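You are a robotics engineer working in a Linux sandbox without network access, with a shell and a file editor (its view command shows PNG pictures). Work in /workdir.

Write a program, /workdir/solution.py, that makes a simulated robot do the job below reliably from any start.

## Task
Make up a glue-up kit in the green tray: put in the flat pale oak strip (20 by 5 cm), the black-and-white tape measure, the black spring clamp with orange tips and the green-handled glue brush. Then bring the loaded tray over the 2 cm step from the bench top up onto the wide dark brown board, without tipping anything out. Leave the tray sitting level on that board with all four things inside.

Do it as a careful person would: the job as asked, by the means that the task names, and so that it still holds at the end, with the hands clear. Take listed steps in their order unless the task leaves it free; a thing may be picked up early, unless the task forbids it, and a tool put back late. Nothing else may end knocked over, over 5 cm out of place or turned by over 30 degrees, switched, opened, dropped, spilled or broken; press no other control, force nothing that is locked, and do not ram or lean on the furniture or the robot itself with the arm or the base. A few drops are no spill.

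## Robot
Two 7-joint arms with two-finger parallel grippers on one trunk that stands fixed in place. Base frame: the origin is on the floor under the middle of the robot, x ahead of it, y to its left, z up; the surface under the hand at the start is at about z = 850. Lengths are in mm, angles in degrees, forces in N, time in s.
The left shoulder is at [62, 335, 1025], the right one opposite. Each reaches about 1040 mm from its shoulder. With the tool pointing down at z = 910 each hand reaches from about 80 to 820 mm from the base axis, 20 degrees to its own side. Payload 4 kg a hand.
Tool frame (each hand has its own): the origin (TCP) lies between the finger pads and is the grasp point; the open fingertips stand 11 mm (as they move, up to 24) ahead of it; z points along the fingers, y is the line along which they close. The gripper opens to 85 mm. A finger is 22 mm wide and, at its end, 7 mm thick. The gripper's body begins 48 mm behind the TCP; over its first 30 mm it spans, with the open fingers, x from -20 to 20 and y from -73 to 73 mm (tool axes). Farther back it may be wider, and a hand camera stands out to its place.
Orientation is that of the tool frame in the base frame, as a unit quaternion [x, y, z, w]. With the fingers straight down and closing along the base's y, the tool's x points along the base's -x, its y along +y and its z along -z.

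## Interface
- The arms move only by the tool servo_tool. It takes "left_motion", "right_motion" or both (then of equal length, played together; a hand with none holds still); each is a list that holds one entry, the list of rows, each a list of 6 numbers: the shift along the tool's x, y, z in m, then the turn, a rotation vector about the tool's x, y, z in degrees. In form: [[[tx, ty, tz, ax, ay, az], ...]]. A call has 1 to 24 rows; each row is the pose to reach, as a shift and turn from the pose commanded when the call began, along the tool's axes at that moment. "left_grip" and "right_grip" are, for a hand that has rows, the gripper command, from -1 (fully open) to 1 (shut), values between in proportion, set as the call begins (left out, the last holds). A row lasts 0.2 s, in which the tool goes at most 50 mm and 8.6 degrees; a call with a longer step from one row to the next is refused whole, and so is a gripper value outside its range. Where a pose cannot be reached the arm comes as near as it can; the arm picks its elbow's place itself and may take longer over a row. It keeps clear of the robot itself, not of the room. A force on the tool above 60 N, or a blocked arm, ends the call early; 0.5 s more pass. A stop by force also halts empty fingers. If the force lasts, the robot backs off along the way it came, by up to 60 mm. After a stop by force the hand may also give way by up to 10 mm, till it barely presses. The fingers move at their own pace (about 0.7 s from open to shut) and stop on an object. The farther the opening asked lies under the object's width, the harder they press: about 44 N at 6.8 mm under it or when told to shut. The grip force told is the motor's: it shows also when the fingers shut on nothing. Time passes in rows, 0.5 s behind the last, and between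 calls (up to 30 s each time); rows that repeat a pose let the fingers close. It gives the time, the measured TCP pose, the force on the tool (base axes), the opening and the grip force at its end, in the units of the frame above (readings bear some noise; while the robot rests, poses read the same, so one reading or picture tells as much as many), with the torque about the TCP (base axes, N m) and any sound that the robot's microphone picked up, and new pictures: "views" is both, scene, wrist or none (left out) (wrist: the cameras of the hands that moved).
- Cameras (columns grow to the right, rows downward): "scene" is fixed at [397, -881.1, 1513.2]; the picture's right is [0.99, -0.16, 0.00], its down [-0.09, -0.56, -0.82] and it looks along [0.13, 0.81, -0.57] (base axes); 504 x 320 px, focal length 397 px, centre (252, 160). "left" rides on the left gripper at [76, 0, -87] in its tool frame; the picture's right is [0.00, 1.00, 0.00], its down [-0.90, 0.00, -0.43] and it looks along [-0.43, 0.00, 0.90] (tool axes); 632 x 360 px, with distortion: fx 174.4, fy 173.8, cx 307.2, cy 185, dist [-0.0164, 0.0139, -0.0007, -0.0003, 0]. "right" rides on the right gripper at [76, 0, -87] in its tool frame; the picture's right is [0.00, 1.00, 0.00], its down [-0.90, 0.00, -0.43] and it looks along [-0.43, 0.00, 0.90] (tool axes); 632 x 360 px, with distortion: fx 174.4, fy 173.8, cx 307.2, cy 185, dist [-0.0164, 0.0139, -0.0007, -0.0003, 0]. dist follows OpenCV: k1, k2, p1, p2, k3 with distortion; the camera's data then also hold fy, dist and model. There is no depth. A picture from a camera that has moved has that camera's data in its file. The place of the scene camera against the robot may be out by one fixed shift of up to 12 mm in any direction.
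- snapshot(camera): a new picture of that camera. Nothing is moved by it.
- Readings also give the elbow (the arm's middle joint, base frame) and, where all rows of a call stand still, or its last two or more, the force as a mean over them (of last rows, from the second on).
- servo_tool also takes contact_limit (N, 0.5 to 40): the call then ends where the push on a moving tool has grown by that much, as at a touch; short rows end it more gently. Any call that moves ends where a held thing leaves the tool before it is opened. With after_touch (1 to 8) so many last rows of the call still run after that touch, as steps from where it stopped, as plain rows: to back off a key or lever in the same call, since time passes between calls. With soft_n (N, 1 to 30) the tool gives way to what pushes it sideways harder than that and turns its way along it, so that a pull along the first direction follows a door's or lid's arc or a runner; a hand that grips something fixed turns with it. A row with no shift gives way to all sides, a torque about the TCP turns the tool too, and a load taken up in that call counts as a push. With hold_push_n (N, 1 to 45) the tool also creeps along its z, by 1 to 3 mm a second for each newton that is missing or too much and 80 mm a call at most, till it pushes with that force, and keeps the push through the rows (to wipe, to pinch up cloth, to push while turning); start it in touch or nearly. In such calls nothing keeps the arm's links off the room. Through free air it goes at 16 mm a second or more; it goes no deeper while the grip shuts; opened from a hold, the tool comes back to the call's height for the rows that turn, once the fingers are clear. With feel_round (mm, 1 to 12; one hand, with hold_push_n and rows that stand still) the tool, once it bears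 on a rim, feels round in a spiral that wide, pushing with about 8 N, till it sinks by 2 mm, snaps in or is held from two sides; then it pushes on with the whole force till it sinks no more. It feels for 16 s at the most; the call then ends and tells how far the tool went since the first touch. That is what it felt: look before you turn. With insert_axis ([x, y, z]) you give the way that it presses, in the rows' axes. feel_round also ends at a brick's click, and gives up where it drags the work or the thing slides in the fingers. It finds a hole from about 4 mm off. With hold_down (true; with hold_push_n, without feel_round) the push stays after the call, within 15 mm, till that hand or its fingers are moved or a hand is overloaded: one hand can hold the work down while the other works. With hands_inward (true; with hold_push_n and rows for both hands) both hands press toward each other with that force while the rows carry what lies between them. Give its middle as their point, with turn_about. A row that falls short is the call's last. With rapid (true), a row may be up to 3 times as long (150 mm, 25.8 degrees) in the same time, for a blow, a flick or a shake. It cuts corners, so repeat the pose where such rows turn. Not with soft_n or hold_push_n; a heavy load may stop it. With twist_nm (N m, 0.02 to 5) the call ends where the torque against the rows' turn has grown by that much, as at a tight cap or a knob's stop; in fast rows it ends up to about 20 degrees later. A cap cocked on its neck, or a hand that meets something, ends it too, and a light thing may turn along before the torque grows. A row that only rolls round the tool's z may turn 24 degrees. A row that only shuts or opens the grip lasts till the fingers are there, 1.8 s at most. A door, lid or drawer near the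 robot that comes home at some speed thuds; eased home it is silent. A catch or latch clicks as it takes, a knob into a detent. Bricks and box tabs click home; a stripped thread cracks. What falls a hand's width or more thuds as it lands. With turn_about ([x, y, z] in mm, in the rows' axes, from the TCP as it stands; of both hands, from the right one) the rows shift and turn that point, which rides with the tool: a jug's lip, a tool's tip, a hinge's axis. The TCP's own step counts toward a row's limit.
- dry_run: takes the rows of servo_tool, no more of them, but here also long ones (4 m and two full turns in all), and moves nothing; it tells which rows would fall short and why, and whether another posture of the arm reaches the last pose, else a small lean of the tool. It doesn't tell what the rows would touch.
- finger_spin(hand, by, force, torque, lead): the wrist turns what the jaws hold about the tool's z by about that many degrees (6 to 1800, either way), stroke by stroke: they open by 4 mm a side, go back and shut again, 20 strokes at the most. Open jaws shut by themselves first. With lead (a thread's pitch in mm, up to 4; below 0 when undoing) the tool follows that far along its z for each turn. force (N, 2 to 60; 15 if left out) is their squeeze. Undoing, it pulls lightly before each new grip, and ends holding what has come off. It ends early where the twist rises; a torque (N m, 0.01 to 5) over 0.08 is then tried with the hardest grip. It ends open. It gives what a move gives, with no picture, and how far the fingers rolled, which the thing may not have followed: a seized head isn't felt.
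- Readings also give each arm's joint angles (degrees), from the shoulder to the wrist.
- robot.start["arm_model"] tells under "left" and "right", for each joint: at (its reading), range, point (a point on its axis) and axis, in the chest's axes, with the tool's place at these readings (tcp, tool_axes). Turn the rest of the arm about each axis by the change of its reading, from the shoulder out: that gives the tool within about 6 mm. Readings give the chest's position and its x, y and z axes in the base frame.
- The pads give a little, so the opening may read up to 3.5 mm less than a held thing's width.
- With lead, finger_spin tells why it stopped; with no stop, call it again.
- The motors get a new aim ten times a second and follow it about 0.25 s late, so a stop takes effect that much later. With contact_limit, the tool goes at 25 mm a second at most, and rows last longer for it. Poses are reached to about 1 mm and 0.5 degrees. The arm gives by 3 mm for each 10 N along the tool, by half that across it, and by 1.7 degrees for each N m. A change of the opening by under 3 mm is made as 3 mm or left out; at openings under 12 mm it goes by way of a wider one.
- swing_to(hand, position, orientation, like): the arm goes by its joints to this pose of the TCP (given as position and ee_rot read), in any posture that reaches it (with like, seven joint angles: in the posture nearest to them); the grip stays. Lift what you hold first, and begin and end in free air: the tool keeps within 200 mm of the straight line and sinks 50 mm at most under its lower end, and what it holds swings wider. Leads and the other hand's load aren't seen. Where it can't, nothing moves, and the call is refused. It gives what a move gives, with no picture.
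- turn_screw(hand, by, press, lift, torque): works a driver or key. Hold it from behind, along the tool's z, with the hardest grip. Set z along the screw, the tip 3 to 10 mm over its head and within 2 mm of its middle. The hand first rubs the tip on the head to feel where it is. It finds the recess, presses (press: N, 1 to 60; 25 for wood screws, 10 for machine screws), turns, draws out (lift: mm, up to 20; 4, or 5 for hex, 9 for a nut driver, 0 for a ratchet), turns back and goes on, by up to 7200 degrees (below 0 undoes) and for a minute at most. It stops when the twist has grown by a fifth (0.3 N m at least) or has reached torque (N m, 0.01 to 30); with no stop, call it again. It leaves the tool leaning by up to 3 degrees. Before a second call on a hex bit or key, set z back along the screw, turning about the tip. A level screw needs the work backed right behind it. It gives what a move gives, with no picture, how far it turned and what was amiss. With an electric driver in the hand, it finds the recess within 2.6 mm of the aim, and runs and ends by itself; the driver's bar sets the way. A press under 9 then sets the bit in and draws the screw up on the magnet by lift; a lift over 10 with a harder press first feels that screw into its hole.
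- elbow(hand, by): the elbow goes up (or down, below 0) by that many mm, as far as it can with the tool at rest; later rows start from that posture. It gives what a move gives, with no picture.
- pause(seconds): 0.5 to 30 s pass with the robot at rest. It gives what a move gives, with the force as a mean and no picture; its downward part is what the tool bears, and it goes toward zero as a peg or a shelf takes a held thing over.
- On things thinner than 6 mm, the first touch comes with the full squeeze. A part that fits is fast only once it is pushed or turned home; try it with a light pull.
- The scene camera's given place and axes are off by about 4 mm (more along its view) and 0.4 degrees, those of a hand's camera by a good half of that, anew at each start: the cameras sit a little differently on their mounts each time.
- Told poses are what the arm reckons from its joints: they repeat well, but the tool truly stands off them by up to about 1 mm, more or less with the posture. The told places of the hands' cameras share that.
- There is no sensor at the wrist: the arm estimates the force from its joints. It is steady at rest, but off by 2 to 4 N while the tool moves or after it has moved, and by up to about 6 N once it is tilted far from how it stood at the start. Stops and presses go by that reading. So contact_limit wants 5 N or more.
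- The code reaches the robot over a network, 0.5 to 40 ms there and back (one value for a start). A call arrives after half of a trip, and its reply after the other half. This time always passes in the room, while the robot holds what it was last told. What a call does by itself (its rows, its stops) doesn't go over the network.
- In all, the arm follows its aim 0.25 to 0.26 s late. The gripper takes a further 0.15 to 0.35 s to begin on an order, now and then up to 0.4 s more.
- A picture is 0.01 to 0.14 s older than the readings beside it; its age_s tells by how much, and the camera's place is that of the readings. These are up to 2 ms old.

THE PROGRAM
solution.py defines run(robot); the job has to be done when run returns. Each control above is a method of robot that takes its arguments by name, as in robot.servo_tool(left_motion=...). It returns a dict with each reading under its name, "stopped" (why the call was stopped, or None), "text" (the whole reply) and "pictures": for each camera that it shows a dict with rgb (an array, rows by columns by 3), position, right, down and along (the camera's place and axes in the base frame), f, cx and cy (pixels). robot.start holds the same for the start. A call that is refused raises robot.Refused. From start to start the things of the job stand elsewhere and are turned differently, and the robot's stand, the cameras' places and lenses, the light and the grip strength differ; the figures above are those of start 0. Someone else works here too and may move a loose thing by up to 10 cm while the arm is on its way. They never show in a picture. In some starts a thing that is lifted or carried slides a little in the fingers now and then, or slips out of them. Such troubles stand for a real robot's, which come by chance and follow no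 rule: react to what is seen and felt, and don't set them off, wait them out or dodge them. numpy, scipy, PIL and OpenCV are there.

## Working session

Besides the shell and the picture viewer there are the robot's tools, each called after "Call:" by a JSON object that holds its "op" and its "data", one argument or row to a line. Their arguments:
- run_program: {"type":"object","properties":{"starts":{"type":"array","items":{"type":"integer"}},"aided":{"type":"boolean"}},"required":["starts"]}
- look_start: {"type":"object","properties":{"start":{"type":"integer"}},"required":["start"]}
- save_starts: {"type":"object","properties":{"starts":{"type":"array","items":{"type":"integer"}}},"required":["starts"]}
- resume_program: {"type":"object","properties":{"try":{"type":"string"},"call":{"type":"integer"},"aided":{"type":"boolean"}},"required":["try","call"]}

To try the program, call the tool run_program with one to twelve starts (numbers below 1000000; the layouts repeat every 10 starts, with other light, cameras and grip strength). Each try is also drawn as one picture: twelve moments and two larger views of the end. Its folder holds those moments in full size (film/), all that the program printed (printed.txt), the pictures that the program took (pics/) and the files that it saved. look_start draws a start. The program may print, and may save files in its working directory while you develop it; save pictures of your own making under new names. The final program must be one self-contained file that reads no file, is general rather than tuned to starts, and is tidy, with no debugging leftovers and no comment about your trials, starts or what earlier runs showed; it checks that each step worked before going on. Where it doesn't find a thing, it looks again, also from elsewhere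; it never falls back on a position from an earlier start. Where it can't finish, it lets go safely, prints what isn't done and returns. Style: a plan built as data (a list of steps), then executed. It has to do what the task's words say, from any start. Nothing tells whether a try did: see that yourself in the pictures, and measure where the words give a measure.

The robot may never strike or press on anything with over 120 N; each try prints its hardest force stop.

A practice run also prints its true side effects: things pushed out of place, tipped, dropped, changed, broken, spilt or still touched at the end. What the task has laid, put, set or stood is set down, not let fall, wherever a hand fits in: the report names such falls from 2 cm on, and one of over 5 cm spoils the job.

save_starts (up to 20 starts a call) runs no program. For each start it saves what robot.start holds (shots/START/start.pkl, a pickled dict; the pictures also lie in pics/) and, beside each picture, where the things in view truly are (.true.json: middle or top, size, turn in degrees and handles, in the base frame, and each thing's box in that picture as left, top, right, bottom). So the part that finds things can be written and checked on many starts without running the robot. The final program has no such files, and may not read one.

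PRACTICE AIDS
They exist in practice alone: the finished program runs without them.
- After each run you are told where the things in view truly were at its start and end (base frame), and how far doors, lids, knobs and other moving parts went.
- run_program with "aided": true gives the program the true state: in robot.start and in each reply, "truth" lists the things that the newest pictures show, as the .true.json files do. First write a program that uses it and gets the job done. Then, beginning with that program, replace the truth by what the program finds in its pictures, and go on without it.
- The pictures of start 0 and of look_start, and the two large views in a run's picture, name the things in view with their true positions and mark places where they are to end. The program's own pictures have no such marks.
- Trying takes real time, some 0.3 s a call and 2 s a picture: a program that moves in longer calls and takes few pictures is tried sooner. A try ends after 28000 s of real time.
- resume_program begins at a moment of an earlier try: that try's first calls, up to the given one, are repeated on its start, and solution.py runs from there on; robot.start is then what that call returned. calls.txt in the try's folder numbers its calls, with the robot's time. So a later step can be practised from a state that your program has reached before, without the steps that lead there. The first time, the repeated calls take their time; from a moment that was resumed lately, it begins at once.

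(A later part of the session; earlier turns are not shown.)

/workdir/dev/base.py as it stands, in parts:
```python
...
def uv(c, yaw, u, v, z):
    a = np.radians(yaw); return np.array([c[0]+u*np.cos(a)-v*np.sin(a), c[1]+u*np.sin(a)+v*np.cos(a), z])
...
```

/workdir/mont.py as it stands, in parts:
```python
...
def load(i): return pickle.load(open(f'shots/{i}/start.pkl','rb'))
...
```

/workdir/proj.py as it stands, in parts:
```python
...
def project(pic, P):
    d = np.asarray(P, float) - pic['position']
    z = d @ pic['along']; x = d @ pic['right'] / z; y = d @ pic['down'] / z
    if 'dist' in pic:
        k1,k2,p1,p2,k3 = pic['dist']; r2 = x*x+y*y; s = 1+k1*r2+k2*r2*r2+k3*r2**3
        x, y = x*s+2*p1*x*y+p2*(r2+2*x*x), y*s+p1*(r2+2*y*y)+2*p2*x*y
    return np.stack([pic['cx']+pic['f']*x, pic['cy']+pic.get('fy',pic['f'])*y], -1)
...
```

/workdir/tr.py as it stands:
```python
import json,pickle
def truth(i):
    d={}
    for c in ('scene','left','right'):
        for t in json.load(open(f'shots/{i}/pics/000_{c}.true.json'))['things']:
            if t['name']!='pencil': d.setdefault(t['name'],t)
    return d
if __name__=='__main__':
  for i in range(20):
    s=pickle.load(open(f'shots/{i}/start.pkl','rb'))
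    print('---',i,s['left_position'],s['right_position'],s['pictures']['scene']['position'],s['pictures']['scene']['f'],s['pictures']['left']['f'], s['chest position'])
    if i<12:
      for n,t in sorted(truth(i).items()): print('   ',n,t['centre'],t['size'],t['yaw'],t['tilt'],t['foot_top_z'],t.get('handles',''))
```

Call:
{"op": "resume_program", "data": {
  "try": "runs/005_start0",
  "call": 74,
  "aided": true
}}

```text
start 0: the program ran to its end; ended at 251 s after 76 calls; force stops 0; side effects: none; picture: runs/006_start0/film.png
truly, at the start (base frame, mm): oak offcut middle [599.0, 201.0, 859.0], turned 5.0 degrees; green order tray middle [390.0, -154.0, 875.0], turned -1.0 degrees; glue brush middle [444.0, 323.0, 856.0], turned -166.0 degrees; spring clamp middle [299.0, 115.0, 862.0], turned -103.0 degrees; tape measure middle [735.0, -44.0, 883.0], turned 168.0 degrees; short walnut board middle [850.0, -275.0, 861.0], turned -160.0 degrees; pencil middle [430.0, 62.0, 928.0], turned 120.0 degrees; pencil middle [416.0, 39.0, 928.0], turned 180.0 degrees; pencil middle [458.0, 62.0, 928.0], turned 60.0 degrees; pencil middle [430.0, 16.0, 928.0], turned -120.0 degrees; pencil middle [472.0, 39.0, 928.0], turned 0.0 degrees; pencil middle [458.0, 16.0, 928.0], turned -60.0 degrees; pencil cup middle [444.0, 39.0, 893.0], turned 0.0 degrees; g clamp middle [620.0, 100.0, 863.0], turned 25.0 degrees
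truly, at the end (base frame, mm): oak offcut middle [390.0, -212.0, 863.0], turned 0.0 degrees; green order tray middle [391.0, -160.0, 875.0], turned 0.0 degrees; glue brush middle [383.0, -206.0, 878.0], turned 180.0 degrees; spring clamp middle [360.0, -157.0, 866.0], turned 180.0 degrees; tape measure middle [466.0, -133.0, 887.0], turned -90.0 degrees; short walnut board middle [850.0, -275.0, 861.0], turned -160.0 degrees; pencil middle [430.0, 16.0, 928.0], turned -120.0 degrees; pencil middle [416.0, 39.0, 928.0], turned 180.0 degrees; pencil middle [458.0, 16.0, 928.0], turned -60.0 degrees; pencil middle [430.0, 62.0, 928.0], turned 120.0 degrees; pencil cup middle [444.0, 39.0, 893.0], turned 0.0 degrees; pencil middle [472.0, 39.0, 928.0], turned 0.0 degrees; pencil middle [458.0, 62.0, 928.0], turned 60.0 degrees
5, -0.16] gap 14.1 0.1 
       green order tray [389.0, -161.0, 875.0] 0.0 0 [850.0, 900.0]
       oak offcut [389.0, -213.0, 863.0] 0.0 0 [854.0, 872.0]
       spring clamp [358.0, -158.0, 866.0] -180.0 2 [853.0, 880.0]
       tape measure [464.0, -133.0, 887.0] -90.0 0 [854.0, 921.0]
       glue brush [382.0, -207.0, 878.0] -180.0 0 [872.0, 884.0]
===== -118.5 0 30 0
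down t 227.6 pos [269.9, -161.6, 881.9] F [0.0, -1.1, 0.9] M [-0.03, 0.15, 0.14] gap 14.1 0.0 
       green order tray [389.0, -161.0, 875.0] 0.0 0 [850.0, 900.0]
shut t 229.2 pos [270.1, -161.5, 881.9] F [1.0, -1.2, 0.9] M [-0.11, 0.15, 0.29] gap 2.9 39.4 
       green order tray [389.0, -161.0, 875.0] 0.0 0 [850.0, 900.0]
lift 10 t 231.6 pos [269.4, -162.2, 890.4] F [-0.9, -0.5, -3.7] M [-0.09, 0.67, -0.08] gap 3.2 38.8 
       green order tray [388.0, -162.0, 879.0] 0.0 2 [850.0, 909.0]
lift 25 t 235.4 pos [270.0, -161.4, 906.7] F [-0.2, -0.9, -6.1] M [-0.03, 0.95, -0.06] gap 3.2 39.4 
       green order tray [389.0, -161.0, 897.0] 0.0 2 [868.0, 925.0]
lift 45 t 238.1 pos [270.0, -161.8, 926.4] F [-0.1, -0.2, -4.6] M [-0.14, 1.14, -0.11] gap 3.2 39.3 
       green order tray [388.0, -161.0, 910.0] 0.0 2 [881.0, 940.0]
held t 243.6 pos [270.0, -161.8, 926.4] F [-0.1, -0.2, -4.5] M [-0.14, 1.15, -0.11] gap 3.2 39.2 
       green order tray [388.0, -161.0, 910.0] 0.0 2 [881.0, 940.0]
       oak offcut [387.0, -213.0, 899.0] 0.0 2 [887.0, 911.0]
       spring clamp [357.0, -159.0, 903.0] 180.0 3 [886.0, 919.0]
       tape measure [464.0, -134.0, 920.0] -90.0 1 [886.0, 955.0]
       glue brush [381.0, -207.0, 914.0] 180.0 2 [905.0, 923.0]
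carried t 245.5 pos [269.5, -161.6, 926.7] F [-1.0, -1.3, -4.9] M [0.01, 0.8, -0.14] gap 3.2 39.0 
       green order tray [388.0, -161.0, 911.0] 0.0 2 [882.0, 940.0]
STOP right stopped in row 1 (right hand): the force on the tool changed by as much as was asked; the  [6.6 0.8]
set t 248.1 pos [270.6, -160.9, 888.6] F [-0.3, -1.2, -4.4] M [0.14, 0.58, 0.08] gap 3.2 39.1 STOPPED
       green order tray [389.0, -160.0, 875.0] 0.0 0 [850.0, 901.0]
free t 251.1 pos [271.9, -160.4, 999.2] F [-0.8, -1.2, -0.6] M [0.08, 0.08, 0.01] gap 14.1 0.1 
       green order tray [391.0, -160.0, 875.0] 0.0 0 [850.0, 900.0]
       oak offcut [390.0, -212.0, 863.0] 0.0 0 [854.0, 872.0]
       spring clamp [360.0, -157.0, 866.0] 180.0 2 [853.0, 880.0]
       tape measure [466.0, -133.0, 887.0] -90.0 0 [854.0, 921.0]
       glue brush [383.0, -206.0, 878.0] 180.0 0 [872.0, 884.0]
```

```bash
cd /workdir; grep -vE "^       (oak|spring|tape|glue)" runs/006_start0/printed.txt | cut -c1-140 | awk '/^       green/{printf " || %s\n", substr($0,25); next} {printf "%s%s", (/^(=====|STOP)/ ? $0"\n" : $0), ""}' | head -36
```

```text
===== 118.5 0 25 -15
down t 139.7 pos [507.9, -177.9, 886.5] F [0.0, -1.0, 0.5] M [-0.11, 0.12, 0.2] gap 14.4 0.0  || [390.0, -161.0, 875.0] -1.0 0 [850.0, 900.0]
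shut t 141.1 pos [507.9, -177.9, 886.4] F [-0.2, -0.6, 0.4] M [-0.1, 0.12, 0.13] gap 2.9 39.5  || [390.0, -161.0, 875.0] -1.0 0 [850.0, 900.0]
lift 10 t 143.8 pos [508.4, -178.7, 895.9] F [-1.4, -0.9, -4.8] M [-0.23, -0.46, -0.14] gap 3.2 39.3  || [390.0, -162.0, 883.0] -1.0 1 [856.0, 910.0]
lift 25 t 146.3 pos [508.5, -178.4, 910.7] F [0.4, -0.2, -6.3] M [-0.15, -0.24, -0.12] gap 3.2 39.3  || [390.0, -162.0, 898.0] -1.0 1 [871.0, 925.0]
lift 45 t 148.9 pos [508.2, -177.9, 931.3] F [-0.3, -1.6, -6.2] M [0.12, -0.65, -0.25] gap 3.2 38.6  || [390.0, -161.0, 919.0] -1.0 1 [892.0, 945.0]
held t 154.5 pos [508.2, -177.9, 931.3] F [-0.4, -1.5, -6.3] M [0.11, -0.65, -0.24] gap 3.2 38.9  || [390.0, -161.0, 919.0] -1.0 1 [892.0, 945.0]
carried t 156.4 pos [508.5, -177.9, 931.1] F [-0.4, -1.1, -5.1] M [-0.01, -0.58, 0.04] gap 3.2 38.7  || [390.0, -161.0, 918.0] -1.0 1 [892.0, 945.0]
set t 158.8 pos [508.3, -178.3, 886.4] F [-0.5, -0.6, -4.5] M [-0.15, -0.27, 0.18] gap 2.9 39.0  || [390.0, -161.0, 875.0] -1.0 0 [850.0, 900.0]
free t 161.2 pos [508.8, -177.6, 999.7] F [-0.7, -0.6, 0.6] M [0.0, 0.09, -0.12] gap 14.1 0.1  || [390.0, -161.0, 875.0] -1.0 0 [850.0, 900.0]
===== 118.5 -40 22 -15
down t 168.6 pos [507.2, -186.0, 886.6] F [-0.3, 0.9, 1.1] M [-0.39, -0.16, 0.12] gap 14.1 0.0  || [390.0, -161.0, 875.0] -1.0 0 [850.0, 900.0]
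shut t 170.0 pos [507.3, -186.0, 886.7] F [-0.2, 0.5, 1.2] M [-0.37, -0.17, 0.04] gap 2.9 39.3  || [389.0, -161.0, 875.0] -1.0 0 [850.0, 900.0]
lift 10 t 172.6 pos [508.4, -186.1, 896.5] F [-0.1, 0.5, -5.0] M [-0.73, -0.5, 0.18] gap 3.2 38.5  || [390.0, -163.0, 884.0] 0.0 0 [858.0, 910.0]
lift 25 t 175.1 pos [508.7, -186.4, 911.5] F [-1.0, -0.3, -5.2] M [-0.53, -0.82, -0.22] gap 3.2 38.9  || [390.0, -162.0, 899.0] 0.0 0 [873.0, 925.0]
lift 45 t 177.7 pos [508.4, -186.2, 931.5] F [-0.4, -0.1, -6.3] M [-0.31, -0.61, -0.1] gap 3.2 38.9  || [390.0, -162.0, 919.0] 0.0 0 [893.0, 945.0]
held t 183.3 pos [508.4, -186.2, 931.6] F [-0.3, -0.1, -6.3] M [-0.3, -0.6, -0.09] gap 3.2 39.2  || [390.0, -162.0, 919.0] 0.0 0 [893.0, 945.0]
carried t 185.1 pos [508.4, -186.1, 931.0] F [-0.7, -0.7, -5.4] M [-0.36, -0.63, 0.13] gap 3.2 39.1  || [390.0, -162.0, 919.0] 0.0 0 [893.0, 945.0]
set t 187.4 pos [507.6, -186.0, 886.9] F [0.0, 0.4, -3.7] M [-0.7, -0.58, 0.16] gap 3.2 39.4  || [389.0, -162.0, 875.0] 0.0 0 [850.0, 900.0]
free t 190.2 pos [508.4, -185.7, 999.8] F [-0.7, -0.6, 0.9] M [-0.45, -0.1, -0.17] gap 14.1 0.0  || [389.0, -162.0, 875.0] 0.0 0 [850.0, 900.0]
===== -118.5 -40 22 -15
down t 197.8 pos [270.5, -185.1, 887.5] F [-0.8, 1.0, 1.7] M [-0.43, -0.34, 0.09] gap 14.1 0.0  || [389.0, -162.0, 875.0] 0.0 0 [850.0, 900.0]
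shut t 199.0 pos [270.5, -185.2, 887.5] F [-1.3, 0.6, 1.5] M [-0.4, -0.43, -0.06] gap 2.9 38.9  || [389.0, -162.0, 875.0] 0.0 0 [850.0, 900.0]
lift 10 t 201.4 pos [270.0, -185.3, 895.7] F [-0.6, -0.2, -3.5] M [-0.38, 0.48, -0.11] gap 3.2 38.8  || [388.0, -161.0, 879.0] 0.0 2 [850.0, 908.0]
lift 25 t 203.9 pos [269.8, -185.4, 911.6] F [0.2, -0.4, -4.6] M [-0.53, 0.91, 0.08] gap 3.5 39.4  || [388.0, -161.0, 896.0] 0.0 2 [866.0, 925.0]
lift 45 t 206.5 pos [269.7, -185.7, 931.6] F [-1.9, 0.0, -4.9] M [-0.63, 0.58, -0.16] gap 3.5 38.8  || [388.0, -162.0, 915.0] 0.0 2 [886.0, 944.0]
held t 212.1 pos [269.7, -185.7, 931.6] F [-1.9, 0.0, -4.8] M [-0.64, 0.59, -0.15] gap 3.5 39.3  || [388.0, -162.0, 915.0] 0.0 2 [886.0, 944.0]
carried t 214.6 pos [271.0, -185.7, 932.5] F [-0.9, 0.1, -4.1] M [-0.64, 0.81, -0.12] gap 3.5 39.4  || [389.0, -161.0, 917.0] 0.0 2 [888.0, 945.0]
set t 217.0 pos [270.5, -185.7, 887.5] F [-1.8, 0.0, -2.4] M [-0.39, 0.02, 0.19] gap 3.2 39.0  || [389.0, -161.0, 875.0] 0.0 0 [850.0, 900.0]
free t 219.8 pos [270.4, -185.4, 1000.1] F [0.0, 0.6, 0.8] M [-0.4, 0.05, -0.16] gap 14.1 0.1  || [389.0, -161.0, 875.0] 0.0 0 [850.0, 900.0]
===== -118.5 0 30 0
down t 227.6 pos [269.9, -161.6, 881.9] F [0.0, -1.1, 0.9] M [-0.03, 0.15, 0.14] gap 14.1 0.0  || [389.0, -161.0, 875.0] 0.0 0 [850.0, 900.0]
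shut t 229.2 pos [270.1, -161.5, 881.9] F [1.0, -1.2, 0.9] M [-0.11, 0.15, 0.29] gap 2.9 39.4  || [389.0, -161.0, 875.0] 0.0 0 [850.0, 900.0]
lift 10 t 231.6 pos [269.4, -162.2, 890.4] F [-0.9, -0.5, -3.7] M [-0.09, 0.67, -0.08] gap 3.2 38.8  || [388.0, -162.0, 879.0] 0.0 2 [850.0, 909.0]
lift 25 t 235.4 pos [270.0, -161.4, 906.7] F [-0.2, -0.9, -6.1] M [-0.03, 0.95, -0.06] gap 3.2 39.4  || [389.0, -161.0, 897.0] 0.0 2 [868.0, 925.0]
lift 45 t 238.1 pos [270.0, -161.8, 926.4] F [-0.1, -0.2, -4.6] M [-0.14, 1.14, -0.11] gap 3.2 39.3  || [388.0, -161.0, 910.0] 0.0 2 [881.0, 940.0]
```

```bash
cd /workdir/dev; cat > p1_geom.py <<'E'
# ---------------------------------------------------------------- geometry
# A hand pose is [x, y, z, heading, tilt, roll]: heading is the bearing of the tool's -x (away from
# its camera), tilt leans the fingers toward that bearing, roll leans them along the closing line.
# A thing's place is [x, y, z of its underside, yaw].

def spin(axis, degrees):
    """Rotation matrices about the base's x (0), y (1) or z (2)."""
    a = np.radians(degrees)
    i, j = (axis + 1) % 3, (axis + 2) % 3
    m = np.zeros(np.shape(a) + (3, 3))
    m[..., axis, axis] = 1
    m[..., i, i] = m[..., j, j] = np.cos(a)
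    m[..., j, i] = np.sin(a)
    m[..., i, j] = -np.sin(a)
    return m


def tool_axes(pose):
    pose = np.asarray(pose, float)
    return spin(2, pose[..., 3]) @ spin(1, -pose[..., 4]) @ spin(0, pose[..., 5]) * [-1, 1, -1]


def pose_of(position, quaternion):
    heading, pitch, roll = Rotation.from_matrix(
        Rotation.from_quat(quaternion).as_matrix() * [-1, 1, -1]).as_euler("ZYX", degrees=True)
    return np.array([*position, heading, -pitch, roll])


def from_tool(pose, points):
    """Tool-frame points in the base frame, for one pose or many."""
    pose = np.asarray(pose, float)
    return points @ np.swapaxes(tool_axes(pose), -1, -2) + pose[..., None, :3]


def from_thing(place, points):
    """Points in a thing's own frame in the base frame, for one place or many."""
    place = np.asarray(place, float)
    return points @ spin(2, -place[..., 3]) + place[..., None, :3]


def compose(place, local):
    """A place or hand pose that is given in a thing's frame, in the base frame."""
    place, local = np.asarray(place, float), np.asarray(local, float)
    out = local + np.zeros(place.shape[:-1] + (1,))
    out[..., :3] = place[..., :3] + (spin(2, place[..., 3]) @ local[..., :3, None])[..., 0]
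    out[..., 3] += place[..., 3]
    return out


def relative(place, other):
    """A place or hand pose that is given in the base frame, in a thing's frame."""
    out = np.array(other, float)
    out[..., :3] = (out[..., :3] - place[:3]) @ spin(2, place[3])
    out[..., 3] = wrap(out[..., 3] - place[3])
    return out


def wrap(degrees, period=360):
    return (degrees + period / 2) % period - period / 2


def raised(pose, by):
    out = np.array(pose, float)
    out[..., 2] += by
    return out


def backed(pose, by):
    """The pose drawn back along the fingers."""
    out = np.array(pose, float)
    out[..., :3] -= by * tool_axes(out)[..., 2]
    return out


def subdivide(way, step, turn):
    """The poses along a way, without its first, at most step mm and turn degrees apart."""
    out = []
    for a, b in zip(way[:-1], way[1:]):
        count = int(max(np.linalg.norm((b - a)[:3]) / step, np.abs(b - a)[3:].sum() / turn)) + 1
        out.extend(np.linspace(a, b, count + 1)[1:])
    return np.array(out)


def combinations(*axes):
    return np.array(list(itertools.product(*axes)), float)


def box(x, y, z, pitch=None):
    """The corners of a box, or with pitch a lattice of points on its faces."""
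    if pitch is None:
        return combinations(x, y, z)
    points = combinations(*(np.linspace(*r, int(abs(r[1] - r[0]) / pitch) + 2) for r in (x, y, z)))
    return points[((points == points.min(0)) | (points == points.max(0))).any(1)]


def fingertip(opening):
    """How far the fingertips stand ahead of the TCP."""
    return math.sqrt(57.15 ** 2 - (opening / 2 - 5.5) ** 2) - 32.7


def hand_boxes(opening):
    """The hand's bulk as boxes in the tool frame: first the fingers, then the body."""
    tip, half = fingertip(opening), opening / 2
    elbow = 61 + 12 * opening / 85
    finger = [((-11, 11), (half, half + 7), (tip - 7, tip)),
              ((-11, 11), (half, half + 12), (tip - 39, tip - 7)),
              ((-14, 14), (half, half + 29), (tip - 58, tip - 40)),
              ((-17, 17), (half + 10, (half + 29 + elbow) / 2), (tip - 75, tip - 56)),
              ((-20, 20), (30, elbow), (-88, tip - 70))]
    fingers = [(x, (side * y[0], side * y[1]), z) for x, y, z in finger for side in (1, -1)]
    body = [((-20, 20), (-40, 40), (-100, -48)), ((-38, 38), (-38, 38), (-310, -100)),
            ((-55, -35), (-20, 20), (-120, -83)), ((38, 100), (-24, 24), (-122, -83)),
            ((35, 80), (-47, 47), (-172, -135))]
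    return fingers, body


@functools.lru_cache(None)
def hand_points(opening, pitch):
    fingers, body = hand_boxes(opening)
    return np.vstack([box(*b, pitch) for b in fingers[:6]] + [box(*b, 30) for b in fingers[6:] + body])


def reach_margin(shoulder, pose):
    """How far (mm or degrees) the arm, elbow up, stays from its limits at these poses."""
    pose = np.asarray(pose, float)
    axes = tool_axes(pose)
    line = pose[..., :3] - WRIST_TO_TCP * axes[..., 2] - shoulder
    span = np.linalg.norm(line, axis=-1)
    ahead = line / span[..., None]
    above = [0, 0, 1] - ahead[..., 2:] * ahead
    above /= np.linalg.norm(above, axis=-1, keepdims=True) + 1e-9
    cos = np.clip((span ** 2 + FOREARM ** 2 - UPPER_ARM ** 2) / (2 * span * FOREARM), -1, 1)[..., None]
    forearm = (((cos * ahead - np.sqrt(1 - cos ** 2) * above)[..., None, :]) @ axes)[..., 0, :]
    bend = np.degrees(np.arccos(np.clip(forearm[..., 2], -1, 1)))
    twist = np.degrees(np.abs(np.arctan2(forearm[..., 1], forearm[..., 0])))
    return np.min([UPPER_ARM + FOREARM - 5 - span, span - 270, np.hypot(line[..., 0], line[..., 1]) - 120,
                   114 - bend, bend - 12, 166 - twist], axis=0)


E
cat > p0_head.py <<'E'
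import functools
import itertools
import math

import cv2
import numpy as np
from scipy.spatial.transform import Rotation

UPPER_ARM, FOREARM, WRIST_TO_TCP = 420.8, 314.4, 309.5

E
cat > e6.py <<'E'
import pickle
def run(robot):
    st = dict(robot.start); log=[]
    def keep(r, tag):
        log.append((tag, {k:v for k,v in st.items() if k not in ('pictures','text')}, r['pictures']))
    def go(h, way):
        a = pose_of(st[h+'_position'], st[h+'_ee_rot'])
        way=[np.array(w,float) for w in way]
        d = wrap(a[3]-way[0][3]); a[3]=way[0][3]+d
        pts = subdivide([a]+way, 45, 8)
        for i in range(0,len(pts),24):
            R = tool_axes(a)
            rows=[[*((p[:3]-a[:3])@R/1000).tolist(), *Rotation.from_matrix(R.T@tool_axes(p)).as_rotvec(degrees=True).tolist()] for p in pts[i:i+20 if False else i+24]]
            r = robot.servo_tool(**{h+'_motion':[rows]}); st.update(r); a = pts[min(i+23,len(pts)-1)]
        print(h, a, st[h+'_position'], st[h+'_joint angles'], st[h+'_elbow'], r['stopped'], r['t'])
    keep(robot.start,'start')
    L = pose_of(st['left_position'], st['left_ee_rot']); Rr = pose_of(st['right_position'], st['right_ee_rot'])
    lh = 180 if st['left_joint angles'][6] > 0 else -180
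    go('left', [L, [640,300,1100,lh,-25,0]])
    go('right', [Rr, [660,-230,1100,-180,-25,0]])
    for c in ('left','right'):
        r = robot.snapshot(camera=c); st.update(r); keep(r,'survey')
    go('left', [[640,300,1100,180,-25,0],[300,560,1130,220,0,0]])
    go('right', [[660,-230,1100,-180,-25,0],[240,-590,1130,-235,0,0]])
    for c in ('left','right','scene'):
        r = robot.snapshot(camera=c); st.update(r); keep(r,'park')
    pickle.dump(log, open('log.pkl','wb'))
E
cat p0_head.py p1_geom.py e6.py > ../solution.py
```

```text
(no output)
```

Call:
{"op": "run_program", "data": {
  "starts": [20,21,22,23,24,25,26,27,28,29],
  "aided": true
}}

```text
start 20: the program ran to its end; ended at 20 s after 11 calls; force stops 0; side effects: none; picture: runs/007_start20/film.png
truly, at the start (base frame, mm): oak offcut middle [599.0, 201.0, 859.0], turned 5.0 degrees; green order tray middle [390.0, -154.0, 875.0], turned -1.0 degrees; glue brush middle [444.0, 323.0, 856.0], turned -166.0 degrees; spring clamp middle [299.0, 115.0, 862.0], turned -103.0 degrees; tape measure middle [735.0, -44.0, 883.0], turned 168.0 degrees; short walnut board middle [850.0, -275.0, 861.0], turned -160.0 degrees; pencil middle [430.0, 16.0, 928.0], turned -120.0 degrees; pencil middle [458.0, 16.0, 928.0], turned -60.0 degrees; pencil middle [416.0, 39.0, 928.0], turned 180.0 degrees; pencil middle [472.0, 39.0, 928.0], turned 0.0 degrees; pencil middle [430.0, 62.0, 928.0], turned 120.0 degrees; pencil middle [458.0, 62.0, 928.0], turned 60.0 degrees; pencil cup middle [444.0, 39.0, 893.0], turned 0.0 degrees; g clamp middle [620.0, 100.0, 863.0], turned 25.0 degrees
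truly, at the end (base frame, mm): oak offcut middle [599.0, 201.0, 859.0], turned 5.0 degrees; green order tray middle [390.0, -154.0, 875.0], turned -1.0 degrees; glue brush middle [444.0, 323.0, 856.0], turned -166.0 degrees; spring clamp middle [299.0, 115.0, 862.0], turned -103.0 degrees; tape measure middle [735.0, -44.0, 883.0], turned 168.0 degrees; short walnut board middle [850.0, -275.0, 861.0], turned -160.0 degrees
left [ 640.  300. 1100.  180.  -25.    0.] [639.5, 299.9, 1100.7] [17.0, 19.4, 19.5, 78.9, -7.5, 57.8, 2.5] [197.0, 293.9, 1420.9] None 6.6
right [ 660. -230. 1100. -180.  -25.    0.] [659.9, -229.6, 1099.8] [14.4, 23.2, 4.0, 72.6, 3.5, 59.7, -12.3] [222.0, -294.2, 1410.9] None 13.0
left [ 300.  560. 1130.  220.    0.    0.] [301.9, 560.3, 1128.4] [-6.2, 2.1, 40.1, 89.7, -1.7, 88.7, 6.4] [79.0, 339.0, 1444.8] None 16.6
right [ 240. -590. 1130. -235.    0.    0.] [240.7, -591.7, 1131.5] [-18.7, -0.6, 36.7, 91.3, 0.6, 89.1, 0.6] [57.0, -335.9, 1446.1] None 20.1

start 21: the program ran to its end; ended at 20 s after 11 calls; force stops 0; side effects: none; picture: runs/007_start21/film.png
truly, at the start (base frame, mm): oak offcut middle [630.0, 277.0, 859.0], turned 5.0 degrees; green order tray middle [577.0, -211.0, 875.0], turned 95.0 degrees; glue brush middle [428.0, 377.0, 856.0], turned -62.0 degrees; spring clamp middle [309.0, 39.0, 862.0], turned -171.0 degrees; tape measure middle [711.0, -17.0, 883.0], turned 33.0 degrees; short walnut board middle [862.0, -70.0, 861.0], turned -85.0 degrees; pencil middle [460.0, 138.0, 928.0], turned 120.0 degrees; pencil middle [446.0, 115.0, 928.0], turned 180.0 degrees; pencil middle [488.0, 138.0, 928.0], turned 60.0 degrees; pencil middle [460.0, 92.0, 928.0], turned -120.0 degrees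; pencil middle [502.0, 115.0, 928.0], turned 0.0 degrees; pencil middle [488.0, 92.0, 928.0], turned -60.0 degrees; pencil cup middle [474.0, 115.0, 893.0], turned 0.0 degrees; g clamp middle [650.0, 176.0, 863.0], turned 25.0 degrees
truly, at the end (base frame, mm): oak offcut middle [630.0, 277.0, 859.0], turned 5.0 degrees; green order tray middle [577.0, -211.0, 875.0], turned 95.0 degrees; glue brush middle [428.0, 377.0, 856.0], turned -62.0 degrees; spring clamp middle [309.0, 39.0, 862.0], turned -171.0 degrees; tape measure middle [711.0, -17.0, 883.0], turned 33.0 degrees; short walnut board middle [862.0, -70.0, 861.0], turned -85.0 degrees
left [ 640.  300. 1100.  180.  -25.    0.] [639.7, 300.2, 1100.2] [9.6, 19.0, 8.7, 78.8, -2.4, 57.3, -1.3] [197.0, 311.9, 1422.0] None 6.6
right [ 660. -230. 1100. -180.  -25.    0.] [660.3, -230.7, 1100.6] [35.3, 25.6, 38.8, 73.4, -16.8, 61.2, 2.2] [215.1, -229.0, 1403.0] None 13.0
left [ 300.  560. 1130.  220.    0.    0.] [300.2, 561.7, 1130.8] [-15.4, 2.2, 30.5, 89.0, -1.2, 89.3, 6.3] [77.0, 341.2, 1445.0] None 15.8
right [ 240. -590. 1130. -235.    0.    0.] [241.8, -591.0, 1130.8] [28.6, -6.1, 77.8, 92.1, 6.1, 89.2, -6.0] [30.9, -358.1, 1443.9] None 19.8

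start 22: the program ran to its end; ended at 20 s after 11 calls; force stops 0; side effects: none; picture: runs/007_start22/film.png
truly, at the start (base frame, mm): oak offcut middle [630.0, 96.0, 859.0], turned 5.0 degrees; green order tray middle [616.0, -343.0, 875.0], turned 149.0 degrees; glue brush middle [406.0, 217.0, 856.0], turned 132.0 degrees; spring clamp middle [360.0, -12.0, 862.0], turned -100.0 degrees; tape measure middle [682.0, -138.0, 883.0], turned -158.0 degrees; short walnut board middle [950.0, -155.0, 861.0], turned 89.0 degrees; pencil middle [460.0, -43.0, 928.0], turned 120.0 degrees; pencil middle [460.0, -89.0, 928.0], turned -120.0 degrees; pencil middle [446.0, -66.0, 928.0], turned 180.0 degrees; pencil middle [488.0, -43.0, 928.0], turned 60.0 degrees; pencil middle [488.0, -89.0, 928.0], turned -60.0 degrees; pencil middle [502.0, -66.0, 928.0], turned 0.0 degrees; pencil cup middle [474.0, -66.0, 893.0], turned 0.0 degrees; g clamp middle [650.0, -5.0, 863.0], turned 25.0 degrees
truly, at the end (base frame, mm): oak offcut middle [630.0, 96.0, 859.0], turned 5.0 degrees; green order tray middle [616.0, -343.0, 875.0], turned 149.0 degrees; glue brush middle [406.0, 217.0, 856.0], turned 132.0 degrees; spring clamp middle [360.0, -12.0, 862.0], turned -100.0 degrees; tape measure middle [682.0, -138.0, 883.0], turned -158.0 degrees; short walnut board middle [950.0, -155.0, 861.0], turned 89.0 degrees
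left [ 640.  300. 1100.  180.  -25.    0.] [640.1, 299.8, 1100.4] [27.0, 20.6, 34.7, 79.4, -15.3, 58.6, 8.2] [197.9, 266.9, 1416.8] None 6.5
right [ 660. -230. 1100. -180.  -25.    0.] [660.5, -229.7, 1100.3] [-3.3, 25.6, -25.1, 71.3, 19.9, 62.0, -23.3] [237.9, -346.0, 1406.2] None 12.9
left [ 300.  560. 1130.  220.    0.    0.] [301.8, 560.2, 1130.6] [7.2, 2.4, 54.2, 89.4, -1.8, 89.3, 7.0] [83.0, 335.0, 1444.9] None 16.4
right [ 240. -590. 1130. -235.    0.    0.] [241.1, -589.9, 1130.0] [-45.1, -0.1, 10.4, 91.2, 0.0, 88.8, 0.5] [57.0, -334.0, 1446.0] None 20.5

start 23: the program ran to its end; ended at 21 s after 11 calls; force stops 0; side effects: none; picture: runs/007_start23/film.png
truly, at the start (base frame, mm): oak offcut middle [541.0, 443.0, 859.0], turned 102.0 degrees; green order tray middle [527.0, -178.0, 875.0], turned -73.0 degrees; glue brush middle [417.0, 400.0, 856.0], turned 66.0 degrees; spring clamp middle [337.0, 86.0, 862.0], turned 138.0 degrees; tape measure middle [758.0, 30.0, 883.0], turned 88.0 degrees; short walnut board middle [921.0, -41.0, 861.0], turned -101.0 degrees; pencil middle [460.0, 130.0, 928.0], turned 120.0 degrees; pencil middle [446.0, 107.0, 928.0], turned 180.0 degrees; pencil middle [488.0, 130.0, 928.0], turned 60.0 degrees; pencil middle [460.0, 84.0, 928.0], turned -120.0 degrees; pencil middle [502.0, 107.0, 928.0], turned 0.0 degrees; pencil middle [488.0, 84.0, 928.0], turned -60.0 degrees; pencil cup middle [474.0, 107.0, 893.0], turned 0.0 degrees; g clamp middle [650.0, 168.0, 863.0], turned 25.0 degrees
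truly, at the end (base frame, mm): oak offcut middle [541.0, 443.0, 859.0], turned 102.0 degrees; green order tray middle [527.0, -178.0, 875.0], turned -73.0 degrees; glue brush middle [417.0, 400.0, 856.0], turned 66.0 degrees; spring clamp middle [337.0, 86.0, 862.0], turned 138.0 degrees; tape measure middle [758.0, 30.0, 883.0], turned 88.0 degrees; short walnut board middle [921.0, -41.0, 861.0], turned -101.0 degrees
left [ 640.  300. 1100.  180.  -25.    0.] [640.0, 300.7, 1100.2] [6.4, 19.2, 4.4, 78.2, -0.6, 57.8, -2.6] [199.0, 320.0, 1421.9] None 6.7
right [ 660. -230. 1100. -180.  -25.    0.] [660.4, -230.2, 1100.4] [15.3, 23.4, 5.7, 72.0, 2.4, 60.2, -11.3] [223.0, -290.9, 1411.0] None 13.2
left [ 300.  560. 1130.  220.    0.    0.] [300.9, 559.2, 1128.9] [-18.5, 1.8, 26.7, 89.6, -1.0, 88.6, 5.2] [73.1, 341.0, 1445.0] None 16.8
right [ 240. -590. 1130. -235.    0.    0.] [239.0, -589.1, 1130.2] [-16.4, -1.2, 38.7, 92.0, 0.7, 88.9, 0.0] [53.9, -334.8, 1445.9] None 20.9

start 24: the program ran to its end; ended at 21 s after 11 calls; force stops 0; side effects: none; picture: runs/007_start24/film.png
truly, at the start (base frame, mm): oak offcut middle [572.0, 360.0, 859.0], turned -105.0 degrees; green order tray middle [361.0, -323.0, 875.0], turned 103.0 degrees; glue brush middle [345.0, 199.0, 856.0], turned -179.0 degrees; spring clamp middle [318.0, -47.0, 862.0], turned 164.0 degrees; tape measure middle [532.0, -117.0, 883.0], turned 88.0 degrees; short walnut board middle [843.0, -365.0, 861.0], turned -179.0 degrees; pencil middle [463.0, 12.0, 928.0], turned 120.0 degrees; pencil middle [491.0, 12.0, 928.0], turned 60.0 degrees; pencil middle [449.0, -11.0, 928.0], turned 180.0 degrees; pencil middle [505.0, -11.0, 928.0], turned 0.0 degrees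; pencil middle [463.0, -34.0, 928.0], turned -120.0 degrees; pencil middle [491.0, -34.0, 928.0], turned -60.0 degrees; pencil cup middle [477.0, -11.0, 893.0], turned 0.0 degrees; g clamp middle [653.0, 50.0, 863.0], turned 25.0 degrees
truly, at the end (base frame, mm): oak offcut middle [572.0, 360.0, 859.0], turned -105.0 degrees; green order tray middle [361.0, -323.0, 875.0], turned 103.0 degrees; glue brush middle [345.0, 199.0, 856.0], turned -179.0 degrees; spring clamp middle [318.0, -47.0, 862.0], turned 164.0 degrees; tape measure middle [532.0, -117.0, 883.0], turned 88.0 degrees; short walnut board middle [843.0, -365.0, 861.0], turned -179.0 degrees
left [ 640.  300. 1100.  180.  -25.    0.] [640.5, 300.3, 1099.9] [19.6, 19.8, 23.7, 78.9, -9.9, 58.1, 4.5] [198.1, 286.9, 1420.0] None 6.5
right [ 660. -230. 1100. -180.  -25.    0.] [660.1, -229.9, 1100.5] [-1.9, 25.1, -22.7, 71.6, 18.8, 61.6, -22.5] [236.0, -342.2, 1407.0] None 13.0
left [ 300.  560. 1130.  220.    0.    0.] [300.2, 558.6, 1130.0] [-1.7, 1.5, 44.0, 89.9, -1.0, 88.9, 5.7] [75.0, 338.1, 1444.8] None 16.6
right [ 240. -590. 1130. -235.    0.    0.] [241.1, -590.9, 1130.2] [-43.2, 0.1, 12.6, 91.0, -0.3, 88.8, 0.9] [58.0, -335.0, 1446.1] None 20.7

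start 25: the program ran to its end; ended at 21 s after 11 calls; force stops 0; side effects: none; picture: runs/007_start25/film.png
truly, at the start (base frame, mm): oak offcut middle [575.0, 372.0, 859.0], turned 90.0 degrees; green order tray middle [381.0, -197.0, 875.0], turned 106.0 degrees; glue brush middle [374.0, 329.0, 856.0], turned -152.0 degrees; spring clamp middle [312.0, 153.0, 862.0], turned 55.0 degrees; tape measure middle [588.0, -70.0, 883.0], turned -127.0 degrees; short walnut board middle [843.0, -208.0, 861.0], turned -105.0 degrees; pencil middle [496.0, 90.0, 928.0], turned 180.0 degrees; pencil middle [510.0, 113.0, 928.0], turned 120.0 degrees; pencil middle [510.0, 67.0, 928.0], turned -120.0 degrees; pencil middle [538.0, 113.0, 928.0], turned 60.0 degrees; pencil middle [538.0, 67.0, 928.0], turned -60.0 degrees; pencil middle [552.0, 90.0, 928.0], turned 0.0 degrees; pencil cup middle [524.0, 90.0, 893.0], turned 0.0 degrees
truly, at the end (base frame, mm): oak offcut middle [575.0, 372.0, 859.0], turned 90.0 degrees; green order tray middle [381.0, -197.0, 875.0], turned 106.0 degrees; glue brush middle [374.0, 329.0, 856.0], turned -152.0 degrees; spring clamp middle [312.0, 153.0, 862.0], turned 55.0 degrees; tape measure middle [588.0, -70.0, 883.0], turned -127.0 degrees; short walnut board middle [843.0, -208.0, 861.0], turned -105.0 degrees
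left [ 640.  300. 1100.  180.  -25.    0.] [640.2, 299.8, 1100.1] [28.8, 21.2, 37.8, 79.2, -17.0, 59.3, 9.6] [199.9, 260.9, 1416.1] None 6.6
right [ 660. -230. 1100. -180.  -25.    0.] [659.7, -230.0, 1100.3] [28.9, 24.3, 27.5, 72.9, -9.7, 60.5, -3.1] [217.0, -250.9, 1407.2] None 13.0
left [ 300.  560. 1130.  220.    0.    0.] [300.4, 560.8, 1130.5] [10.0, 2.3, 57.4, 89.6, -1.9, 89.3, 7.5] [82.9, 333.9, 1444.8] None 16.5
right [ 240. -590. 1130. -235.    0.    0.] [241.8, -589.8, 1129.4] [10.5, -2.6, 64.1, 92.4, 2.1, 88.7, -1.4] [48.9, -341.1, 1445.2] None 20.6

start 26: the program ran to its end; ended at 20 s after 11 calls; force stops 0; side effects: none; picture: runs/007_start26/film.png
truly, at the start (base frame, mm): oak offcut middle [680.0, 272.0, 859.0], turned 5.0 degrees; green order tray middle [435.0, -234.0, 875.0], turned -117.0 degrees; glue brush middle [382.0, 269.0, 856.0], turned 43.0 degrees; spring clamp middle [265.0, 106.0, 864.0], turned -63.0 degrees; tape measure middle [582.0, -3.0, 883.0], turned 4.0 degrees; short walnut board middle [908.0, -163.0, 861.0], turned 11.0 degrees; pencil middle [510.0, 88.0, 928.0], turned -120.0 degrees; pencil middle [496.0, 111.0, 928.0], turned 180.0 degrees; pencil middle [538.0, 88.0, 928.0], turned -60.0 degrees; pencil middle [510.0, 134.0, 928.0], turned 120.0 degrees; pencil middle [552.0, 111.0, 928.0], turned 0.0 degrees
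truly, at the end (base frame, mm): oak offcut middle [680.0, 272.0, 859.0], turned 5.0 degrees; green order tray middle [435.0, -234.0, 875.0], turned -117.0 degrees; glue brush middle [382.0, 269.0, 856.0], turned 43.0 degrees; spring clamp middle [265.0, 106.0, 864.0], turned -63.0 degrees; tape measure middle [582.0, -3.0, 883.0], turned 4.0 degrees; short walnut board middle [908.0, -163.0, 861.0], turned 11.0 degrees
left [ 640.  300. 1100. -180.  -25.    0.] [640.3, 300.4, 1099.7] [-11.8, 21.0, -23.3, 77.9, 14.0, 58.1, -13.2] [203.8, 366.1, 1418.9] None 6.5
right [ 660. -230. 1100. -180.  -25.    0.] [660.5, -231.0, 1100.4] [33.4, 25.2, 35.4, 73.1, -14.4, 61.0, 0.4] [216.1, -235.0, 1404.2] None 12.9
left [ 300.  560. 1130.  220.    0.    0.] [300.2, 560.9, 1131.3] [-43.6, 2.8, 0.4, 88.0, 0.1, 89.5, 3.9] [70.9, 348.0, 1445.1] None 15.8
right [ 240. -590. 1130. -235.    0.    0.] [240.7, -589.8, 1129.6] [19.1, -4.1, 70.9, 92.5, 3.9, 88.8, -3.4] [41.0, -347.1, 1445.0] None 19.9

start 27: the program ran to its end; ended at 20 s after 11 calls; force stops 0; side effects: none; picture: runs/007_start27/film.png
truly, at the start (base frame, mm): oak offcut middle [630.0, 316.0, 859.0], turned 102.0 degrees; green order tray middle [450.0, -274.0, 875.0], turned 97.0 degrees; glue brush middle [417.0, 321.0, 856.0], turned 148.0 degrees; spring clamp middle [379.0, 107.0, 862.0], turned 33.0 degrees; tape measure middle [654.0, -110.0, 883.0], turned -7.0 degrees; short walnut board middle [888.0, -234.0, 861.0], turned 112.0 degrees; pencil middle [510.0, 73.0, 928.0], turned 120.0 degrees; pencil middle [496.0, 50.0, 928.0], turned 180.0 degrees; pencil middle [538.0, 73.0, 928.0], turned 60.0 degrees; pencil middle [510.0, 27.0, 928.0], turned -120.0 degrees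; pencil middle [552.0, 50.0, 928.0], turned 0.0 degrees; pencil middle [538.0, 27.0, 928.0], turned -60.0 degrees; pencil cup middle [524.0, 50.0, 893.0], turned 0.0 degrees; g clamp middle [700.0, 111.0, 863.0], turned 25.0 degrees
truly, at the end (base frame, mm): oak offcut middle [630.0, 316.0, 859.0], turned 102.0 degrees; green order tray middle [450.0, -274.0, 875.0], turned 97.0 degrees; glue brush middle [417.0, 321.0, 856.0], turned 148.0 degrees; spring clamp middle [379.0, 107.0, 862.0], turned 33.0 degrees; tape measure middle [654.0, -110.0, 883.0], turned -7.0 degrees; short walnut board middle [888.0, -234.0, 861.0], turned 112.0 degrees
left [ 640.  300. 1100.  180.  -25.    0.] [639.7, 299.8, 1099.9] [-1.3, 19.4, -7.2, 78.5, 5.2, 57.3, -7.0] [199.0, 339.0, 1421.9] None 6.5
right [ 660. -230. 1100. -180.  -25.    0.] [660.5, -230.1, 1099.8] [10.3, 23.6, -2.6, 72.0, 7.2, 60.3, -14.7] [226.1, -304.9, 1411.1] None 13.0
left [ 300.  560. 1130.  220.    0.    0.] [302.0, 560.4, 1131.2] [-28.9, 2.3, 15.7, 88.6, -0.5, 89.1, 4.5] [73.1, 344.0, 1444.7] None 16.6
right [ 240. -590. 1130. -235.    0.    0.] [238.5, -589.6, 1129.0] [-24.5, -0.8, 31.2, 92.0, 0.2, 88.8, 0.6] [55.0, -334.9, 1445.9] None 19.9

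start 28: the program ran to its end; ended at 21 s after 11 calls; force stops 0; side effects: none; picture: runs/007_start28/film.png
truly, at the start (base frame, mm): oak offcut middle [630.0, 192.0, 859.0], turned 5.0 degrees; green order tray middle [372.0, -146.0, 875.0], turned 92.0 degrees; glue brush middle [494.0, 267.0, 856.0], turned 5.0 degrees; spring clamp middle [347.0, 159.0, 862.0], turned 129.0 degrees; tape measure middle [605.0, -66.0, 883.0], turned 56.0 degrees; short walnut board middle [870.0, -109.0, 861.0], turned 88.0 degrees; pencil middle [460.0, 7.0, 928.0], turned -120.0 degrees; pencil middle [446.0, 30.0, 928.0], turned 180.0 degrees; pencil middle [488.0, 7.0, 928.0], turned -60.0 degrees; pencil middle [460.0, 53.0, 928.0], turned 120.0 degrees; pencil middle [502.0, 30.0, 928.0], turned 0.0 degrees; pencil middle [488.0, 53.0, 928.0], turned 60.0 degrees; pencil cup middle [474.0, 30.0, 893.0], turned 0.0 degrees
truly, at the end (base frame, mm): oak offcut middle [630.0, 192.0, 859.0], turned 5.0 degrees; green order tray middle [372.0, -146.0, 875.0], turned 92.0 degrees; glue brush middle [494.0, 267.0, 856.0], turned 5.0 degrees; spring clamp middle [347.0, 159.0, 862.0], turned 129.0 degrees; tape measure middle [605.0, -66.0, 883.0], turned 56.0 degrees; short walnut board middle [870.0, -109.0, 861.0], turned 88.0 degrees
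left [ 640.  300. 1100. -180.  -25.    0.] [639.8, 300.1, 1100.3] [-24.2, 24.9, -44.3, 77.3, 26.3, 61.1, -21.8] [214.8, 407.2, 1408.1] None 6.7
right [ 660. -230. 1100. -180.  -25.    0.] [659.6, -228.8, 1099.6] [36.5, 25.9, 40.7, 73.5, -18.0, 61.4, 2.9] [215.0, -223.9, 1401.0] None 13.2
left [ 300.  560. 1130.  220.    0.    0.] [300.9, 560.0, 1128.9] [-67.5, 3.5, -25.1, 88.0, 1.3, 88.8, 2.7] [62.9, 354.0, 1445.0] None 16.8
right [ 240. -590. 1130. -235.    0.    0.] [240.1, -588.7, 1132.1] [32.2, -9.9, 76.4, 92.3, 9.8, 90.0, -11.1] [10.1, -373.9, 1440.0] None 20.8

start 29: the program ran to its end; ended at 21 s after 11 calls; force stops 0; side effects: none; picture: runs/007_start29/film.png
truly, at the start (base frame, mm): oak offcut middle [630.0, 190.0, 859.0], turned 5.0 degrees; green order tray middle [398.0, -217.0, 875.0], turned 27.0 degrees; glue brush middle [330.0, 322.0, 856.0], turned 179.0 degrees; spring clamp middle [265.0, 159.0, 862.0], turned 52.0 degrees; tape measure middle [624.0, -62.0, 883.0], turned 30.0 degrees; short walnut board middle [812.0, -288.0, 861.0], turned -150.0 degrees; pencil middle [460.0, 52.0, 928.0], turned 120.0 degrees; pencil middle [446.0, 29.0, 928.0], turned 180.0 degrees; pencil middle [488.0, 52.0, 928.0], turned 60.0 degrees; pencil middle [460.0, 6.0, 928.0], turned -120.0 degrees; pencil middle [488.0, 6.0, 928.0], turned -60.0 degrees; pencil middle [502.0, 29.0, 928.0], turned 0.0 degrees; pencil cup middle [474.0, 29.0, 893.0], turned 0.0 degrees
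truly, at the end (base frame, mm): oak offcut middle [630.0, 190.0, 859.0], turned 5.0 degrees; green order tray middle [398.0, -217.0, 875.0], turned 27.0 degrees; glue brush middle [330.0, 322.0, 856.0], turned 179.0 degrees; spring clamp middle [265.0, 159.0, 862.0], turned 52.0 degrees; tape measure middle [624.0, -62.0, 883.0], turned 30.0 degrees; short walnut board middle [812.0, -288.0, 861.0], turned -150.0 degrees
left [ 640.  300. 1100.  180.  -25.    0.] [640.2, 300.7, 1100.6] [26.6, 20.8, 34.4, 79.0, -15.1, 59.1, 8.4] [199.8, 267.0, 1417.0] None 6.5
right [ 660. -230. 1100. -180.  -25.    0.] [660.0, -229.8, 1099.7] [163.3, -27.8, 135.7, 73.2, 30.6, 64.0, -28.4] [249.0, -369.9, 1399.0] None 13.0
left [ 300.  560. 1130.  220.    0.    0.] [300.2, 559.0, 1129.0] [7.5, 1.8, 54.0, 90.1, -1.4, 88.9, 6.4] [78.9, 336.0, 1445.0] None 16.6
right [ 240. -590. 1130. -235.    0.    0.] [240.9, -589.4, 1128.6] [95.3, 0.5, 154.9, 91.8, -0.2, 88.7, 4.7] [77.0, -322.0, 1445.9] None 20.7
```

```bash
cd /workdir; ls runs; cat runs/*_start26/printed.txt runs/*_start24/printed.txt
```

```text
002_start0
003_start0
004_start0
005_start0
006_start0
007_start20
007_start21
007_start22
007_start23
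007_start24
007_start25
007_start26
007_start27
007_start28
007_start29
left [ 640.  300. 1100. -180.  -25.    0.] [640.3, 300.4, 1099.7] [-11.8, 21.0, -23.3, 77.9, 14.0, 58.1, -13.2] [203.8, 366.1, 1418.9] None 6.5
right [ 660. -230. 1100. -180.  -25.    0.] [660.5, -231.0, 1100.4] [33.4, 25.2, 35.4, 73.1, -14.4, 61.0, 0.4] [216.1, -235.0, 1404.2] None 12.9
left [ 300.  560. 1130.  220.    0.    0.] [300.2, 560.9, 1131.3] [-43.6, 2.8, 0.4, 88.0, 0.1, 89.5, 3.9] [70.9, 348.0, 1445.1] None 15.8
right [ 240. -590. 1130. -235.    0.    0.] [240.7, -589.8, 1129.6] [19.1, -4.1, 70.9, 92.5, 3.9, 88.8, -3.4] [41.0, -347.1, 1445.0] None 19.9
left [ 640.  300. 1100.  180.  -25.    0.] [640.5, 300.3, 1099.9] [19.6, 19.8, 23.7, 78.9, -9.9, 58.1, 4.5] [198.1, 286.9, 1420.0] None 6.5
right [ 660. -230. 1100. -180.  -25.    0.] [660.1, -229.9, 1100.5] [-1.9, 25.1, -22.7, 71.6, 18.8, 61.6, -22.5] [236.0, -342.2, 1407.0] None 13.0
left [ 300.  560. 1130.  220.    0.    0.] [300.2, 558.6, 1130.0] [-1.7, 1.5, 44.0, 89.9, -1.0, 88.9, 5.7] [75.0, 338.1, 1444.8] None 16.6
right [ 240. -590. 1130. -235.    0.    0.] [241.1, -590.9, 1130.2] [-43.2, 0.1, 12.6, 91.0, -0.3, 88.8, 0.9] [58.0, -335.0, 1446.1] None 20.7
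```

```bash
cd /workdir; cat > data.py <<'E'
import pickle, glob, json, numpy as np
from tr import truth as shot_truth
def layout(i):
    d = shot_truth(i % 10); 
    for k, v in shot_truth(i % 10 + 10).items(): d.setdefault(k, v)
    return d
def survey(i):
    L = pickle.load(open(glob.glob(f'/workdir/runs/007_start{i}/log.pkl')[0], 'rb'))
    return [(tag, c, p, st) for tag, st, pics in L for c, p in pics.items()]
def shot(i):
    s = pickle.load(open(f'/workdir/shots/{i}/start.pkl', 'rb'))
    return [('start', c, p, s) for c, p in s['pictures'].items()]
E
python3 - <<'E'
from data import *
from proj import *
import cv2
rows=[]
for i in (20,22,23,26):
    V=survey(i); ims=[]
    for k in (0,1,3,4):
        tag,c,p,st=V[k]
        X,Y=np.meshgrid(np.arange(150,1150,2.5),np.arange(650,-550,-2.5))
        P=np.stack([X,Y,0*X+868],-1); uv=project(p,P).astype(np.float32)
        uv[((P-p['position'])@p['along'])<50]=-1
        im=cv2.remap(np.ascontiguousarray(p['rgb'][:,:,::-1]),uv[...,0],uv[...,1],cv2.INTER_CUBIC)
        cv2.putText(im,f'{i} {tag} {c}',(5,15),0,0.5,(0,0,255),1); ims.append(im)
    rows.append(np.hstack(ims))
cv2.imwrite('v/h.png',np.vstack(rows[:3]))
E
```

```text
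(no output)
```

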